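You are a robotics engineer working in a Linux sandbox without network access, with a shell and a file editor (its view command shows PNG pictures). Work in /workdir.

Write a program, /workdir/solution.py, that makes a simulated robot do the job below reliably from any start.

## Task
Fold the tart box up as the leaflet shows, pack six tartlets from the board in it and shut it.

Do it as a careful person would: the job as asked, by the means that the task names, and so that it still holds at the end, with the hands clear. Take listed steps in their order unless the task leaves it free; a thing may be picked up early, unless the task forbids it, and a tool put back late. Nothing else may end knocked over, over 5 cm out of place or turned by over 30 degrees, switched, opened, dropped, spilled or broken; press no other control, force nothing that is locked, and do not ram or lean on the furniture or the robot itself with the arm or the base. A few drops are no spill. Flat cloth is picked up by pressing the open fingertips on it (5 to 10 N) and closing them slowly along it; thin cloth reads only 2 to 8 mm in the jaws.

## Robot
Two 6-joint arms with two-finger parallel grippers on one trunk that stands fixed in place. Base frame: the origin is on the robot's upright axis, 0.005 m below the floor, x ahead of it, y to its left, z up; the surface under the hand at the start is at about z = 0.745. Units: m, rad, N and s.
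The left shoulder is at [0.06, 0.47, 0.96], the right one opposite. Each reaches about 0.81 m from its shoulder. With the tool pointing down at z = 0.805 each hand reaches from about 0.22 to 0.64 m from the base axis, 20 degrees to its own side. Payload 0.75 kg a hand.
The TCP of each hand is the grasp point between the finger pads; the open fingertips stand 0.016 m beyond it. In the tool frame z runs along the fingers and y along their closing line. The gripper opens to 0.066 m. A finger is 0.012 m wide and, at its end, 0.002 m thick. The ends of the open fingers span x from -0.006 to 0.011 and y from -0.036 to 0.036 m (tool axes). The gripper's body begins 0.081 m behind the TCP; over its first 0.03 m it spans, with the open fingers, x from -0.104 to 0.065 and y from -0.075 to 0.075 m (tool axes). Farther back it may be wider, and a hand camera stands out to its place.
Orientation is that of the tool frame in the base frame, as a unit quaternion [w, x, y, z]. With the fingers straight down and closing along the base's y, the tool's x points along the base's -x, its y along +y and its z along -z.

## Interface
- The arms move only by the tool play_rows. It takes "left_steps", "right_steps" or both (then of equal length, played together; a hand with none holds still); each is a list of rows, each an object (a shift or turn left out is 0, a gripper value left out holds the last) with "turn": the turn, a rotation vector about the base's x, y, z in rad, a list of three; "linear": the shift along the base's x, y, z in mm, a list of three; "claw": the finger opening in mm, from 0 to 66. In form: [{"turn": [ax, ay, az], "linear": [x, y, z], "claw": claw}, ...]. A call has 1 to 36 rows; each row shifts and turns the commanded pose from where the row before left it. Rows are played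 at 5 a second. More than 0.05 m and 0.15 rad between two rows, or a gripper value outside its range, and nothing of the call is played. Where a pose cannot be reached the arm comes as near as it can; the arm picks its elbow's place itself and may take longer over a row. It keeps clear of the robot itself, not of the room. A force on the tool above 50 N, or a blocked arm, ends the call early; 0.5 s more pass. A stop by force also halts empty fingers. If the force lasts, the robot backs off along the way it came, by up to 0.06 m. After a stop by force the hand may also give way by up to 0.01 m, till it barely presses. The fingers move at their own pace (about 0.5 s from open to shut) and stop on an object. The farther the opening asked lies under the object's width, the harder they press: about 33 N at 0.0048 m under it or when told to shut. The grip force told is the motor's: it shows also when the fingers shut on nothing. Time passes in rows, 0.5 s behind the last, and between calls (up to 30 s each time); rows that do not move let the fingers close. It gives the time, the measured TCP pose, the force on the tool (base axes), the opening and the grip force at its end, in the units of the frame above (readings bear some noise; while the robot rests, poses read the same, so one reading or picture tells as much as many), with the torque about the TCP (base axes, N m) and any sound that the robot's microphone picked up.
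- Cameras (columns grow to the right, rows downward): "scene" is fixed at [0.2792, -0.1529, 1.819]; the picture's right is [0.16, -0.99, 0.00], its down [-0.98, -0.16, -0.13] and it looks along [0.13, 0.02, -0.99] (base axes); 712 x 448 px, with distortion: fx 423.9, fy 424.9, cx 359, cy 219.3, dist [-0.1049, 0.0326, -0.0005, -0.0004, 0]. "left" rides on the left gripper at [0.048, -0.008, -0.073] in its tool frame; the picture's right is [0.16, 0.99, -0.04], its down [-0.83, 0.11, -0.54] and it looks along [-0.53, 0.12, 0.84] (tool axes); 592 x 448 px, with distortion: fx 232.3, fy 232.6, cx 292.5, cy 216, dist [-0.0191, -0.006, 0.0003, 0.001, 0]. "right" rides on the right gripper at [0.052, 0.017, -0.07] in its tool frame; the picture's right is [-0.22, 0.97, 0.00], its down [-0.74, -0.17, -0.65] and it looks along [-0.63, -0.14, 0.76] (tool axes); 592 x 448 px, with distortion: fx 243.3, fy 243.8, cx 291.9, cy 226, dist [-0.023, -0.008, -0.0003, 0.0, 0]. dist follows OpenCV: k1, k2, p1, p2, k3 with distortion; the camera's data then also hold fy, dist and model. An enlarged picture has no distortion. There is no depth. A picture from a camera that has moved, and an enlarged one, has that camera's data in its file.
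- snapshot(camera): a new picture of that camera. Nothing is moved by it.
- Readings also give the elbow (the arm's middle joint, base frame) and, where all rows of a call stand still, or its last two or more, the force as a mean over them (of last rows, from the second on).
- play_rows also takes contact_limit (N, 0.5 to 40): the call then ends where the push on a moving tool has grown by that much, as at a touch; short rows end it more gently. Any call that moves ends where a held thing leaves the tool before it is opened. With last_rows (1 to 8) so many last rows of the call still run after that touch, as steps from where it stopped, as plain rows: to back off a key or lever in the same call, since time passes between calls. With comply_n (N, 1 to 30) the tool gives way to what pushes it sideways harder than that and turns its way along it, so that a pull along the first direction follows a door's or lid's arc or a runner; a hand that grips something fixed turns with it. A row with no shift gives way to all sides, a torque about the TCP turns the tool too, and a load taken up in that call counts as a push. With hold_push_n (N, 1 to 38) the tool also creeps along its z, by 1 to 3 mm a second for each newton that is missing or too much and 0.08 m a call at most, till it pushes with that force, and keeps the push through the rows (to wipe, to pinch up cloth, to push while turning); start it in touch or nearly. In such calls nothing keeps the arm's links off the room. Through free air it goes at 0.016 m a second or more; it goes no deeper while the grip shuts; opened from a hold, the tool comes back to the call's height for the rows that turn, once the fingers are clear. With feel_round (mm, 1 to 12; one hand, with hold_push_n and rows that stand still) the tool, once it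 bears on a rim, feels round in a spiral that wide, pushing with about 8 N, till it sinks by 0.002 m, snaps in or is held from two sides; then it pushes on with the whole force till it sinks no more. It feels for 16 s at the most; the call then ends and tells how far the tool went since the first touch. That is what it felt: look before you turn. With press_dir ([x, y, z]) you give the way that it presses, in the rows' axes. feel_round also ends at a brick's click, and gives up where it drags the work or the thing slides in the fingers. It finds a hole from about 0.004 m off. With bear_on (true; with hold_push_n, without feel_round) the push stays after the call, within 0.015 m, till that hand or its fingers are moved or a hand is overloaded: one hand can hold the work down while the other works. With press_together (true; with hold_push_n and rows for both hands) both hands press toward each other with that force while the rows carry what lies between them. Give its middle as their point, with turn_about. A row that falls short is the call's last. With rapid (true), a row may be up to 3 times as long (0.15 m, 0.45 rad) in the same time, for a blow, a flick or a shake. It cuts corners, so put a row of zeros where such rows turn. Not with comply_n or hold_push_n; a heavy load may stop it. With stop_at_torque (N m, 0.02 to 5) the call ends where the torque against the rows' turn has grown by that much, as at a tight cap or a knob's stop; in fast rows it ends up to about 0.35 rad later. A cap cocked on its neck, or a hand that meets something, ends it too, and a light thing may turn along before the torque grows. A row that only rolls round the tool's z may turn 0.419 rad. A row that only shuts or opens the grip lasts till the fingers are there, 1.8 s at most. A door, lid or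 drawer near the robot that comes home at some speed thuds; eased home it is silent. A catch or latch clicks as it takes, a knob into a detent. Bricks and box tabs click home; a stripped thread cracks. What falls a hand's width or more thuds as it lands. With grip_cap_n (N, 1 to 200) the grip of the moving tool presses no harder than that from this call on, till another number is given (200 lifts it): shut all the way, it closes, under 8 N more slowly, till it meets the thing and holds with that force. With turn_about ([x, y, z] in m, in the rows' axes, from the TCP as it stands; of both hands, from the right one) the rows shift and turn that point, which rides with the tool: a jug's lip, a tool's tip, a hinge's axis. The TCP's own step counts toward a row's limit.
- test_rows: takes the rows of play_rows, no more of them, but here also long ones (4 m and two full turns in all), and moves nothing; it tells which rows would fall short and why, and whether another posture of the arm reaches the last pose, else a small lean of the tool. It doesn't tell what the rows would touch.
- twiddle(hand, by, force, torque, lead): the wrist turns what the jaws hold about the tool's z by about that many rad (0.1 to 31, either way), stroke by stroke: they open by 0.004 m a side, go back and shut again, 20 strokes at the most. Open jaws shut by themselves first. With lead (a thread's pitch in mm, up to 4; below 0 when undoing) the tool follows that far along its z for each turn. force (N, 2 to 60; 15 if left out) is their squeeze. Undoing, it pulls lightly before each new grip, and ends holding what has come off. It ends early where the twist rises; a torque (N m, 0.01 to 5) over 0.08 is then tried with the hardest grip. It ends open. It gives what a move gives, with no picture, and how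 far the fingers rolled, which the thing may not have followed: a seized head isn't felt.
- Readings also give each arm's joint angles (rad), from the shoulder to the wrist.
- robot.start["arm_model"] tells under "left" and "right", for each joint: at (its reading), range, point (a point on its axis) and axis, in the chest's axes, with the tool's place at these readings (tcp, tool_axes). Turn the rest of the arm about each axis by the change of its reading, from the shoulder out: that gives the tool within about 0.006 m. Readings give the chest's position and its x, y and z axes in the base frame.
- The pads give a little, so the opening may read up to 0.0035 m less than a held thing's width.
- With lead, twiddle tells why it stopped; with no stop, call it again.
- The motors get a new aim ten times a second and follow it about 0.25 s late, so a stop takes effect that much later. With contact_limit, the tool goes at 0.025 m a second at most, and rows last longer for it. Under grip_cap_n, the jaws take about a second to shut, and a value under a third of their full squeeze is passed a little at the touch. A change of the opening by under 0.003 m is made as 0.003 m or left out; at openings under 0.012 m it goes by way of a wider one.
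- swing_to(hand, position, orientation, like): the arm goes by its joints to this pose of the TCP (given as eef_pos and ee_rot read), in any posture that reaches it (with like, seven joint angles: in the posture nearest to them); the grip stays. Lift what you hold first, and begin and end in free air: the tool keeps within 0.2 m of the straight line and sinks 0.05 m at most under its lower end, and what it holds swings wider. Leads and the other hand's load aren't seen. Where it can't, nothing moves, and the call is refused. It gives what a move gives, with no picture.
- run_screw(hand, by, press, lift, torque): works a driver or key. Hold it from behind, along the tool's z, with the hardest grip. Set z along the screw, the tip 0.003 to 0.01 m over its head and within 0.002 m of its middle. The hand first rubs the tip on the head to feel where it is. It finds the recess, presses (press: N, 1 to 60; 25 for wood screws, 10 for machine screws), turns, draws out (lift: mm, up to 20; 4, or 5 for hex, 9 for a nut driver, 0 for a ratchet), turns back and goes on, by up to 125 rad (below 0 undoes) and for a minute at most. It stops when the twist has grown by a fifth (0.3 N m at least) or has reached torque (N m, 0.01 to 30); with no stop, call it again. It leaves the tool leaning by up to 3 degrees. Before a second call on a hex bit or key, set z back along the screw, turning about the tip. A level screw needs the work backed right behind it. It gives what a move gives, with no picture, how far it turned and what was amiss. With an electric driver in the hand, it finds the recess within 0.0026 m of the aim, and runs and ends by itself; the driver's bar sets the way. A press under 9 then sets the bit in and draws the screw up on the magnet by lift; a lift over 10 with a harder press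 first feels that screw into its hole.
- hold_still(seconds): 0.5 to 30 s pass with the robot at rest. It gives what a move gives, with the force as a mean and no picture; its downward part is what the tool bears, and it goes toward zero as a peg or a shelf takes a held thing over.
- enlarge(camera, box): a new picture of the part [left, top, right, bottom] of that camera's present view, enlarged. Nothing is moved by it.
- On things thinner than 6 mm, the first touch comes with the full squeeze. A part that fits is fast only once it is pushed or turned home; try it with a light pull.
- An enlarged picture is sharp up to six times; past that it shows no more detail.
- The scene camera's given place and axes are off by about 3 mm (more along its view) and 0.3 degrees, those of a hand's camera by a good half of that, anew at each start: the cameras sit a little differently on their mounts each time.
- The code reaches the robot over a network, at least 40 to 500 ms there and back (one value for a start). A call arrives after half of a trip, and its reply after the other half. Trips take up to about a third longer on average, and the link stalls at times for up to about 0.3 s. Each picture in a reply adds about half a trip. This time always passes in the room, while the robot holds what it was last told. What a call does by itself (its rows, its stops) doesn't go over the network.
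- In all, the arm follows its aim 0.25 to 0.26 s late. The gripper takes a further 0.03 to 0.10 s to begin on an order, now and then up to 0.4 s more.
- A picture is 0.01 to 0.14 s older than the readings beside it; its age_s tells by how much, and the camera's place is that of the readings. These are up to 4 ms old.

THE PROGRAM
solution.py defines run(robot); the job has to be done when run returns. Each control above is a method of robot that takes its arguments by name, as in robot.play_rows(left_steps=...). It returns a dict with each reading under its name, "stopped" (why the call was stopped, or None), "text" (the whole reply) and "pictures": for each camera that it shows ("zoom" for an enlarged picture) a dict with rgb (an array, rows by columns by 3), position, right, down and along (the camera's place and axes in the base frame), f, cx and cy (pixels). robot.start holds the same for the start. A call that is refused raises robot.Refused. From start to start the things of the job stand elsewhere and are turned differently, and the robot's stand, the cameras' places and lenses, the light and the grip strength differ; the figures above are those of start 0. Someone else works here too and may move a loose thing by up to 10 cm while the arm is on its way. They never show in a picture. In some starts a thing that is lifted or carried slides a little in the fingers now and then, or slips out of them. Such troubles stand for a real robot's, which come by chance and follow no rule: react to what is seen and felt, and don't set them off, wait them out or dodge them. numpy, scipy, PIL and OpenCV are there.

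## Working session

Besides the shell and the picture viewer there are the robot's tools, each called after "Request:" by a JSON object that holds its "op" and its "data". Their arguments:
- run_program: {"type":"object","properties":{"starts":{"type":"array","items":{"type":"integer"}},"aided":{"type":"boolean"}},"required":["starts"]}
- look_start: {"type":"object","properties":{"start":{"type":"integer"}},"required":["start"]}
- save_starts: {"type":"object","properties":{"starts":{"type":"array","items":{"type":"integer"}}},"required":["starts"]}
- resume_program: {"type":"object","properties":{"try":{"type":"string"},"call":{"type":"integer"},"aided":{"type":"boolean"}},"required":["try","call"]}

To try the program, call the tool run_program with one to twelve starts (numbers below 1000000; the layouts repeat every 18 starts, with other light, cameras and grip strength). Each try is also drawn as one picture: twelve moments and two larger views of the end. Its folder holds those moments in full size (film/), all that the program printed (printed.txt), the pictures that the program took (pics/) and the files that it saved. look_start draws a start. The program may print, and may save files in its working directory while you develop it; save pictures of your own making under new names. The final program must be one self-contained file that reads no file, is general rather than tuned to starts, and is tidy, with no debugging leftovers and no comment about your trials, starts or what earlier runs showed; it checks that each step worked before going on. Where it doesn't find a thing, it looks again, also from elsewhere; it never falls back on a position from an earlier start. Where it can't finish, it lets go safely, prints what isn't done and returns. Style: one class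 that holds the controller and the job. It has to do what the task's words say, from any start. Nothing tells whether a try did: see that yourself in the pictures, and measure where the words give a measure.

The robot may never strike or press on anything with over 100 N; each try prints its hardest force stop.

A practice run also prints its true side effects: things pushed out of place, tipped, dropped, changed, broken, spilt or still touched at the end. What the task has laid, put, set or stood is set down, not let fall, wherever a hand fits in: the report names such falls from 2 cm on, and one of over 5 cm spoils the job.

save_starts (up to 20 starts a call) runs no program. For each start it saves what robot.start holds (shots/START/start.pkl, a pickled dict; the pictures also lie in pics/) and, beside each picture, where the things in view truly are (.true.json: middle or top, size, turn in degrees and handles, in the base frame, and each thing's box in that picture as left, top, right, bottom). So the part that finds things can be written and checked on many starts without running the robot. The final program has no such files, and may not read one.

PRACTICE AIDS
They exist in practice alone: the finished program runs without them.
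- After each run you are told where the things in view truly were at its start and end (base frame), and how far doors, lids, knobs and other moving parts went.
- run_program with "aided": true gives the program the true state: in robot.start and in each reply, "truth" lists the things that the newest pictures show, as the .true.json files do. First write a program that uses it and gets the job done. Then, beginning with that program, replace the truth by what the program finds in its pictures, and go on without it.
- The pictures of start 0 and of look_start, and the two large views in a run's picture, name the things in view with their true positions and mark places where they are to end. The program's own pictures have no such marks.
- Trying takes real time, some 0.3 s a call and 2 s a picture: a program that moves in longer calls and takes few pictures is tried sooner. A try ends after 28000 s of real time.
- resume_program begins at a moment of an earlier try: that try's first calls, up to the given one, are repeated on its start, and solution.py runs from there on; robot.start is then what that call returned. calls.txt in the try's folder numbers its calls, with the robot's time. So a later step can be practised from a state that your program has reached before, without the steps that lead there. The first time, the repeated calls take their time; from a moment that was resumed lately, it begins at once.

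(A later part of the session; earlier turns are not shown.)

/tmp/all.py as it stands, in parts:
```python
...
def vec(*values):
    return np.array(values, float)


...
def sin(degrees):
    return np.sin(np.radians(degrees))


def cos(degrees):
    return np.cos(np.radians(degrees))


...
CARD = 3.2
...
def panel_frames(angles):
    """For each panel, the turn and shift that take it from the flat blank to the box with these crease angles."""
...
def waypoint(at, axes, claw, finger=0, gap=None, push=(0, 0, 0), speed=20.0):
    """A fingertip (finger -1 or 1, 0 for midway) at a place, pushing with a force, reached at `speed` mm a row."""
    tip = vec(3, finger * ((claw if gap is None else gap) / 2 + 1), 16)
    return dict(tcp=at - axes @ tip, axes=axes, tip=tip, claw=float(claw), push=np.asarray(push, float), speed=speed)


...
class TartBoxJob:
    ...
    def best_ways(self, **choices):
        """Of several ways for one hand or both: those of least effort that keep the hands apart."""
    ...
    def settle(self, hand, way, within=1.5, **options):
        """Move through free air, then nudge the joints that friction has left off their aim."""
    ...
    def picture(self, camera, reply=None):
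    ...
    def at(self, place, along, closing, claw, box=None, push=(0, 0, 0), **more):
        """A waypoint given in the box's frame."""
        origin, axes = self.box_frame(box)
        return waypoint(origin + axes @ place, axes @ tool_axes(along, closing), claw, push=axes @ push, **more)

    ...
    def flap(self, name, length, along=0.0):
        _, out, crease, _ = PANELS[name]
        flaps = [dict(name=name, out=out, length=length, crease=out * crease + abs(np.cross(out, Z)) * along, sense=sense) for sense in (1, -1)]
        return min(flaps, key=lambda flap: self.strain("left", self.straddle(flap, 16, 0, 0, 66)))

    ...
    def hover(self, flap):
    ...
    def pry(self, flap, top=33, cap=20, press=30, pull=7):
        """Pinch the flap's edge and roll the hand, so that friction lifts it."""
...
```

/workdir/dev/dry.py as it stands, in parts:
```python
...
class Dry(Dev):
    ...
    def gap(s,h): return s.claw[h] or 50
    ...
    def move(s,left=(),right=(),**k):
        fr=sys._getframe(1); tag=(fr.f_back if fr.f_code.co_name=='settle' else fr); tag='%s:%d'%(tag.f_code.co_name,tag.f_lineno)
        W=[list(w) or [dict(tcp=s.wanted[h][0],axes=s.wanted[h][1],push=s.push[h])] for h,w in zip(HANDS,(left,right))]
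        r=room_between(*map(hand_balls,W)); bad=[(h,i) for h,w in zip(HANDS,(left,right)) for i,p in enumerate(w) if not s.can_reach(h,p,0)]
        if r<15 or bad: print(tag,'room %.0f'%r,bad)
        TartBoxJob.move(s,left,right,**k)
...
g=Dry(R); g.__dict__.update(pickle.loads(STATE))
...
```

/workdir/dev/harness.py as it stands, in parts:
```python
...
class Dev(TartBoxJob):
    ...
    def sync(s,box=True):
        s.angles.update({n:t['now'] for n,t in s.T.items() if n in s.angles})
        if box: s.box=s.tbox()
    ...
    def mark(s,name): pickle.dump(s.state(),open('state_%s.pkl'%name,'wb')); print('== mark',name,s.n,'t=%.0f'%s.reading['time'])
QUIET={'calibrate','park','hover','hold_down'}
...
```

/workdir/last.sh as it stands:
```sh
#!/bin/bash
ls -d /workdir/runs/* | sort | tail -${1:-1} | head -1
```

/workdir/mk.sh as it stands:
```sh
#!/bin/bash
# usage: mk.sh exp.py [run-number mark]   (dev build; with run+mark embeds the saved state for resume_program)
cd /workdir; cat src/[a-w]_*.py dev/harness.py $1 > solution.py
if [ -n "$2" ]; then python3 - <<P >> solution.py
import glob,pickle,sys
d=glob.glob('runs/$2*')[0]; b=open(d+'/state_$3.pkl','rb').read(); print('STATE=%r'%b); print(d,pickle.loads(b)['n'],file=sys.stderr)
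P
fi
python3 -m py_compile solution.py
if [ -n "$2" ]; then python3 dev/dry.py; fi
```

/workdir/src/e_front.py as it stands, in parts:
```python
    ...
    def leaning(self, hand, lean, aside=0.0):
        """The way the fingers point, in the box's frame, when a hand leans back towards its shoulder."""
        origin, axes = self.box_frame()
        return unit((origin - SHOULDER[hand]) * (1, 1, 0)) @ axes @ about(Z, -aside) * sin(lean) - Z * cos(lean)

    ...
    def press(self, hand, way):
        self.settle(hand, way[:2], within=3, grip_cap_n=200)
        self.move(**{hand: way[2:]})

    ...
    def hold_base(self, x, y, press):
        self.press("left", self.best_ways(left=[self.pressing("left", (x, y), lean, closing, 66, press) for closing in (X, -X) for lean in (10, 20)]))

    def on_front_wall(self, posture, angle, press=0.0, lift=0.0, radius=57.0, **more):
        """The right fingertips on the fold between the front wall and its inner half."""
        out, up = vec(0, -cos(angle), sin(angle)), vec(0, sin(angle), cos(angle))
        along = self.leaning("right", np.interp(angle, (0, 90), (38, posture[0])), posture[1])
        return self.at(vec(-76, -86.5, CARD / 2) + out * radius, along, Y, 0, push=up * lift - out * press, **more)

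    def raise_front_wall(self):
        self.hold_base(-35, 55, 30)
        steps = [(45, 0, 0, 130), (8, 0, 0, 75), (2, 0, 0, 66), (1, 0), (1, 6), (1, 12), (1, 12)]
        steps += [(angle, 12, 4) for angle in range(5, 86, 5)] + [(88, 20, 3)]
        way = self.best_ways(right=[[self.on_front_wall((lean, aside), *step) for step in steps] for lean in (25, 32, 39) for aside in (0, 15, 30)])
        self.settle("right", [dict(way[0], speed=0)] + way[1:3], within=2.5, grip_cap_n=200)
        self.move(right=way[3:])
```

Request:
{"op": "resume_program", "data": {"try": "047_start12", "call": 141, "aided": true}}

```text
start 12: the program ran to its end; ended at 400 s after 14 calls; force stops 0; side effects: tart box inner is still touched; picture: runs/049_start12/film.png
truly, at the start (base frame, m): tart box middle [0.401, 0.203, 0.748], turned 17.0 degrees; tartlet middle [0.444, -0.282, 0.769], turned -179.0 degrees; tart box inside top [0.4, 0.205, 0.75], turned 17.0 degrees; tartlet middle [0.501, -0.198, 0.769], turned -59.0 degrees; tartlet middle [0.411, -0.204, 0.769], turned -67.0 degrees; tartlet middle [0.58, -0.148, 0.769], turned 57.0 degrees; tartlet middle [0.498, -0.091, 0.769], turned -15.0 degrees; tartlet middle [0.424, -0.144, 0.769], turned 8.0 degrees; tart box left front ear middle [0.319, 0.06, 0.748], turned to -0.0 degrees (shut 90.0, open 0.0); board middle [0.479, -0.18, 0.753], turned -45.0 degrees; tart box left side middle [0.286, 0.168, 0.748], turned to 0.0 degrees (shut 90.0, open 0.0); tart box front wall middle [0.433, 0.098, 0.748], turned to -0.0 degrees (shut 90.0, open 0.0); tart box wall top middle [0.441, 0.072, 0.748], turned to -0.0 degrees (shut 90.0, open 0.0); tart box inner wall middle [0.449, 0.047, 0.748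], turned to 0.0 degrees (shut 90.0, open 0.0); tart box left back ear middle [0.254, 0.272, 0.748], turned to 0.0 degrees (shut 90.0, open 0.0); tart box right front ear middle [0.549, 0.131, 0.748], turned to -0.0 degrees (shut 90.0, open 0.0)
truly, at the end (base frame, m): tart box middle [0.394, 0.272, 0.748], turned 2.0 degrees; tartlet middle [0.444, -0.282, 0.769], turned -179.0 degrees; tart box inside top [0.394, 0.273, 0.75], turned 2.0 degrees; tartlet middle [0.501, -0.198, 0.769], turned -59.0 degrees; tartlet middle [0.411, -0.204, 0.769], turned -67.0 degrees; tartlet middle [0.58, -0.148, 0.769], turned 57.0 degrees; tartlet middle [0.498, -0.091, 0.769], turned -15.0 degrees; tartlet middle [0.424, -0.144, 0.769], turned 8.0 degrees; tart box right front ear middle [0.47, 0.187, 0.777], turned to 82.3 degrees (shut 90.0, open 0.0); tart box left front ear middle [0.322, 0.182, 0.778], turned to 82.2 degrees (shut 90.0, open 0.0); tart box inner wall middle [0.397, 0.154, 0.755], turned to 154.9 degrees (shut 90.0, open 0.0); tart box front wall middle [0.397, 0.161, 0.748], turned to 0.0 degrees (shut 90.0, open 0.0); tart box wall top middle [0.398, 0.135, 0.749], turned to 9.4 degrees (shut 90.0, open 0.0); tart box right side middle [0.495, 0.275, 0.771], turned to 77.6 degrees (shut 90.0, open 0.0); tart box left side middle [0.292, 0.269, 0.771], turned to 76.2 degrees (shut 90.0, open 0.0); tart box right back ear middle [0.495, 0.384, 0.77], turned to -6.5 degrees (shut 90.0, open 0.0)
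truly, parts that move: tart box left front ear turns from 90 (shut) to 0 (open) degrees: -0 at the start, -0 to 82.2 on the way, 82.2 at the end; tart box left side turns from 90 (shut) to 0 (open) degrees: 0 at the start, 0 to 76.3 on the way, 76.2 at the end; tart box front wall turns from 90 (shut) to 0 (open) degrees: -0 at the start, -0 to -0 on the way, 0 at the end; tart box wall top turns from 90 (shut) to 0 (open) degrees: -0 at the start, -0 to 9.4 on the way, 9.4 at the end; tart box inner wall turns from 90 (shut) to 0 (open) degrees: 0 at the start, 0 to 155 on the way, 154.9 at the end; tart box left back ear turns from 90 (shut) to 0 (open) degrees: 0 at the start, -3.3 to 0 on the way, -3.3 at the end; tart box right front ear turns from 90 (shut) to 0 (open) degrees: -0 at the start, -0 to 82.3 on the way, 82.3 at the end; tart box right side turns from 90 (shut) to 0 (open) degrees: 77.6 at the start, 77.6 to 77.6 on the way, 77.6 at the end
```

```bash
cd /workdir && cat $(./last.sh)/out.txt
```

```text
145 raise_front_wall: R(-74.7 -153.2 4.7) F(-5 -8 4) g0.0/25 box=(0 0 0) wt=1
146 raise_front_wall: R(-85.7 -103.4 16.0) F(-4 -11 5) g0.0/26 wt=9 iw=155
147 exp: L(-37.4 54.9 110.5) F(1 -0 -4) g65.6/0 box=(0 1 0)
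== mark S1 147 t=389
149 exp: L(64.0 -53.0 61.2)(63.8 -94.7 60.9) F(-0 -1 3) g39.7/0 
150 exp: L(62.7 -51.6 48.0)(62.4 -93.3 47.6) F(-0 -1 2) g39.7/0 
151 exp: L(59.0 -53.4 37.0)(58.7 -95.1 36.5) F(-4 3 1) g39.7/0 
152 exp: L(55.5 -62.0 30.8)(55.0 -103.7 30.3) F(-6 5 2) g39.7/0 
153 exp: L(52.9 -72.2 26.0)(52.2 -113.9 26.0) F(-6 4 1) g39.7/0 
== mark S2 155 t=400
== mark end 155 t=400
```

```bash
cd /workdir
python3 - <<'E'
s=open('/workdir/src/e_front.py').read()
a=s.index('    def on_front_wall(self')
s=s[:a]+'''    def raise_front_wall(self):
        """With the left hand holding the base, the right hand's lower finger gets under the front wall and stands it up."""
        def scoop(lean, aside, angle, radius, lift=0.0):
            along = self.leaning("right", np.interp(angle, (10, 90), (lean, 35)), aside)
            return self.at(vec(-20, -86.5 - radius * cos(angle), CARD / 2 + radius * sin(angle)), along, Y, 66, finger=-1,
                           push=vec(0, sin(angle), cos(angle)) * lift, speed=8)

        steps = [(35, 150), (3, 108), (2, 80), (3, 62)] + [(a, np.interp(a, (10, 50), (60, 40)), 3) for a in range(10, 91, 8)]
        steps += [(a, 40) for a in range(80, 20, -10)] + [(15, 70), (15, 100), (35, 150)]
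        self.hold_base(-20, 55, 25)
        way = self.best_ways(right=[[scoop(lean, aside, *step) for step in steps] for lean in (45, 50) for aside in (0, 15, 30, 45)])
        self.settle("right", [dict(way[0], speed=0), dict(way[1], speed=20)], within=2.5)
        for k in range(2, 15, 3):
            self.move(right=way[k:min(k + 3, 15)])
        self.move(right=way[15:])
        self.rise("left", 110)

    def rise(self, hand, by, back=0.0):
        tcp, axes = self.wanted[hand]
        self.move(**{hand: [waypoint(tcp + axes @ vec(3, 0, 16 - back) + Z * by, axes, self.gap(hand) if self.claw[hand] is None else self.claw[hand])]})

    def on_inner_wall(self, wall, inner, up, claw, sense, press=0.0):
        axes, shift = panel_frames({"front wall": wall, "inner wall": inner})["inner wall"]
        roll = np.clip(wall + inner - 90, -10, 62)
        return self.at(axes @ vec(25, -140.5 - up, CARD / 2) + shift, -Y * sin(roll) - Z * cos(roll), Y * sense, claw, push=-Z * press)

    def turn_inner_wall(self):
        wall, inner = self.angles["front wall"], self.angles["inner wall"] + self.angles["wall top"]
        steps = [(wall, inner, 75, 44), (wall, inner, 31, 44)] + [(wall, inner, 31, 0)] * 4
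        steps += [(a, inner, 31, 0) for a in np.linspace(wall, 88, 8)] + [(88, a, 31, 0) for a in np.linspace(inner, 72, 7)]
        way = self.best_ways(left=[[self.on_inner_wall(*step, sense, np.interp(step[0], (wall, 80), (0, 7))) for step in steps] for sense in (1, -1)])
        self.settle("left", [dict(way[0], speed=0), way[1]], within=2.5, grip_cap_n=200)
        self.move(way[2:7])
        self.move(way[7:14])
        self.move(way[14:])
        hold = self.best_ways(right=[[self.at(vec(-76, -76, height), self.leaning("right", lean, aside), Y, 0, push=-Z * push, speed=speed)
                                      for height, push, speed in ((110, 0, 0), (68, 0, 20), (61, 0, 5), (59, 8, 5), (57, 16, 5))]
                                     for lean in (20, 30, 40) for aside in (-15, 0, 15, 30)])
        self.press("right", hold)
        self.move([dict(way[-1], claw=claw, push=np.zeros(3)) for claw in (12, 12)])
        self.rise("left", 0, 40)
'''
open('/workdir/src/e_front.py','w').write(s)
E
cat > dev/x4.py <<'E'
QUIET|={'let_go','pry'}
def exp(g):
    g.sync()
    f=g.flap('inner wall',44.8); g.hover(f)
    for k in range(3):
        if g.angles['inner wall']>22: break
        g.pry(f,cap=14,top=40,press=34,pull=4); g.sync()
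    g.mark('pre'); g.raise_front_wall(); g.angles.update({'front wall':49,'inner wall':33}); g.sync(); g.mark('up'); g.turn_inner_wall(); g.mark('S1'); g.sync()
    def L(s,z,gap,sense=1,lean=8,claw=None,**k):
        return g.at(vec(66,s-86.5,z),-Z*cos(lean)-X*sin(lean),Y*sense,gap if claw is None else claw,finger=sense,gap=gap,**k)
    g.quiet=True; g.settle('left',[L(60,120,40),L(33,75,40)],within=3); g.quiet=False
    for a in range(90,136,15):
        g.move([L(34*sin(a),57+34*cos(a),40,push=(Y*cos(a)-Z*sin(a))*np.interp(a,(60,100),(2,8)),speed=4)])
    g.picture('left'); g.picture('right'); g.mark('S2')
E
./mk.sh dev/x4.py 047 ears
```

```text
raise_front_wall:807 room 71 [('right', 2)]
TROUBLE the right arm can't reach there ['<module>:20', 'exp:901', 'raise_front_wall:807', 'move:16', 'move:456', 'path:438']runs/047_start12 124
```

```bash
cd /workdir && ls && ls src dev && cat mk.sh && cat src/a_head.py
```

```text
__pycache__
dev
last.sh
mk.sh
mont.py
pics
runs
shots
solution.py
src
start0
dev:
dry.py
e1.py
e2.py
e3.py
e4.py
e5.py
e6.py
f1.py
harness.py
lib0.py
lib1.py
lib2.py
off.py
ov.py
plan_plot.py
sysid.py
t_cal.py
vis0.py
x1.py
x2.py
x3.py
x4.py
x5.py

src:
a_head.py
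b_vis.py
c_ctl.py
d_fold.py
e_front.py
#!/bin/bash
# usage: mk.sh exp.py [run-number mark]   (dev build; with run+mark embeds the saved state for resume_program)
cd /workdir; cat src/[a-w]_*.py dev/harness.py $1 > solution.py
if [ -n "$2" ]; then python3 - <<P >> solution.py
import glob,pickle,sys
d=glob.glob('runs/$2*')[0]; b=open(d+'/state_$3.pkl','rb').read(); print('STATE=%r'%b); print(d,pickle.loads(b)['n'],file=sys.stderr)
P
fi
python3 -m py_compile solution.py
if [ -n "$2" ]; then python3 dev/dry.py; fi
"""Fold the tart box, pack six tartlets in it and shut it."""
import re

import cv2
import numpy as np
from scipy.spatial.transform import Rotation


def vec(*values):
    return np.array(values, float)


def unit(v):
    v = np.asarray(v, float)
    return v / (np.linalg.norm(v, axis=-1, keepdims=True) + 1e-12)


def sin(degrees):
    return np.sin(np.radians(degrees))


def cos(degrees):
    return np.cos(np.radians(degrees))


def bearing(v):
    return np.degrees(np.arctan2(v[1], v[0]))


def turn(rotation_vector):
    return Rotation.from_rotvec(rotation_vector).as_matrix()


def about(axis, degrees):
    return turn(np.radians(degrees) * np.asarray(axis, float))


def rotvec(matrix):
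    return Rotation.from_matrix(matrix).as_rotvec()


def tool_axes(along, closing):
    """The tool's orientation from the way its fingers point and the line they close on."""
    z = unit(along)
    y = unit(closing - z * (closing @ z))
    return np.c_[np.cross(y, z), y, z]


X, Y, Z = np.eye(3)
HANDS = ("left", "right")

# The arms. All lengths in this program are in mm.
SHOULDER = {"left": vec(60, 470, 960), "right": vec(60, -470, 960)}
JOINT_SIGN = {"left": vec(-1, 1, 1, -1, 1, -1), "right": np.ones(6)}
UPPER_ARM, FOREARM, HAND, ELBOW_CRANK = 305.85, 300.0, 199.8, 0.196
JOINT_LOW = vec(-3.054, -1.815, 0.035, -3.054, -1.83, -3.054)
JOINT_HIGH = vec(3.054, 1.22, 3.106, 3.054, 2.199, 3.054)
JOINT_STICTION = vec(3.8, 12.5, 8.5, 3, 2.5, 5) / 1000          # rad
JOINT_STIFFNESS = vec(90, 235, 220, 70, 130, 25) * 1000         # N mm / rad


def forward(hand, q):
    """The TCP's place and axes, and the Jacobian of its place and turn."""
    swivel = turn(Z * q[0])
    elbow = SHOULDER[hand] + swivel @ turn(Y * (q[1] + ELBOW_CRANK)) @ Z * UPPER_ARM
    forearm = swivel @ turn(Y * (q[1] + q[2])) @ turn(Z * q[3])
    wrist = elbow + forearm[:, 2] * FOREARM
    axes = forearm @ turn(Y * q[4]) @ turn(Z * q[5])
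    tcp = wrist + axes[:, 2] * HAND
    spins = np.array([Z, swivel[:, 1], swivel[:, 1], forearm[:, 2], forearm[:, 1], axes[:, 2]])
    pivots = np.array([SHOULDER[hand], SHOULDER[hand], elbow, wrist, wrist, wrist])
    return tcp, axes, spins, pivots


def inverse(hand, tcp, axes):
    """The joint angles for a TCP pose, or None beyond the arm's length."""
    wrist = tcp - axes[:, 2] * HAND - SHOULDER[hand]
    c = (wrist @ wrist - UPPER_ARM ** 2 - FOREARM ** 2) / (2 * UPPER_ARM * FOREARM)
    if abs(c) > 1:
        return None
    bend = np.arccos(c)
    swivel = np.arctan2(wrist[1], wrist[0])
    lift = np.arctan2(np.hypot(*wrist[:2]), wrist[2]) - np.arctan2(FOREARM * np.sin(bend), UPPER_ARM + FOREARM * c)
    m = (turn(Z * swivel) @ turn(Y * (lift + bend))).T @ axes
    return vec(swivel, lift - ELBOW_CRANK, bend + ELBOW_CRANK, np.arctan2(m[1, 2], m[0, 2]),
               np.arccos(np.clip(m[2, 2], -1, 1)), np.arctan2(m[2, 1], -m[2, 0]))


# The blank, laid flat: x runs across it, y from the front wall to the lid, and the origin is under the
# middle of the base. Each panel: its parent, the way out over its crease, the crease's distance, its corners.
CARD = 3.2


def strip(near_half, near, far_half, far):
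    return [(-near_half, near), (near_half, near), (far_half, far), (-far_half, far)]


PANELS = {
    "base": (None, Y, 0, strip(96.5, -86.5, 96.5, 86.5)),
    "front wall": ("base", -Y, 86.5, strip(98.1, -86.5, 98.1, -133.5)),
    "wall top": ("front wall", -Y, 133.5, strip(93.8, -133.5, 93.5, -140.5)),
    "inner wall": ("wall top", -Y, 140.5, strip(93.5, -140.5, 90.8, -185.3)),
    "back wall": ("base", Y, 86.5, strip(96.6, 86.5, 96.6, 134.3)),
    "lid": ("back wall", Y, 134.3, strip(92.7, 134.3, 92.7, 297)),
    "lid flap": ("lid", Y, 297, strip(87.6, 297, 75.3, 336)),
}
SIDES = {-1: "left", 1: "right"}
for _sign, _side in SIDES.items():
    for _name, _parent, _out, _crease, _corners in (
            ("side", "base", X * _sign, 96.5, [(96.5, -83.5), (143.7, -83.5), (143.7, 83.5), (96.5, 83.5)]),
            ("front ear", _side + " side", -Y, 83.3, [(100.3, -83.3), (100.3, -143), (131.4, -143), (141.7, -123.2), (141.7, -83.3)]),
            ("back ear", _side + " side", Y, 83.3, [(100.3, 83.3), (100.3, 138), (131.5, 138), (141.7, 117.8), (141.7, 83.3)]),
            ("tab", "inner wall", -Y, 185.3, [(35.5, -185.3), (38, -188.3), (68.5, -188.3), (71, -185.3)]),
            ("lid wing", "lid", X * _sign, 92.7, [(92.7, 138), (107, 146.7), (115, 155), (123.3, 167.5), (131.3, 183.5),
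                                                 (131.3, 275), (92.7, 290.5)])):
        PANELS[_side + " " + _name] = (_parent, _out, _crease, [(x * _sign, y) for x, y in _corners])
CREASES = [name for name in PANELS if name != "base" and not name.endswith("tab")]


def rest_angle(folded):
    """What is left of a fold when the card has sprung back."""
    return 0.63 * (folded - 12)


def panel_frames(angles):
    """For each panel, the turn and shift that take it from the flat blank to the box with these crease angles."""
    frames = {"base": (np.eye(3), np.zeros(3))}
    for name, (parent, out, crease, _) in list(PANELS.items())[1:]:
        axes, shift = frames[parent]
        if angles.get(name):
            fold, pivot = about(vec(out[1], -out[0], 0), angles[name]), out * crease + Z * CARD / 2
            axes, shift = axes @ fold, shift + axes @ (pivot - fold @ pivot)
        frames[name] = axes, shift
    return frames


def panel_edges(corners):
    """Start, end and outward normal of each edge of a convex panel, halfway through the card."""
    start = np.c_[corners, np.full(len(corners), CARD / 2)]
    end = np.roll(start, -1, 0)
    out = unit(np.cross(end - start, Z))
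    return start, end, out * np.sign(((start - start.mean(0)) * out).sum(1))[:, None]


def rim_points(spacing=4.0):
    """Points along all panels' edges: panel number, place and outward normal."""
    found = []
    for number, panel in enumerate(PANELS.values()):
        for a, b, out in zip(*panel_edges(panel[3])):
            count = int(np.linalg.norm(b - a) / spacing) - 1
            found += [(number, a + (b - a) * (k + 1) / (count + 1), out) for k in range(count)]
    return [np.array(column) for column in zip(*found)]


RIM_PANEL, RIM_POINT, RIM_OUT = rim_points()
```

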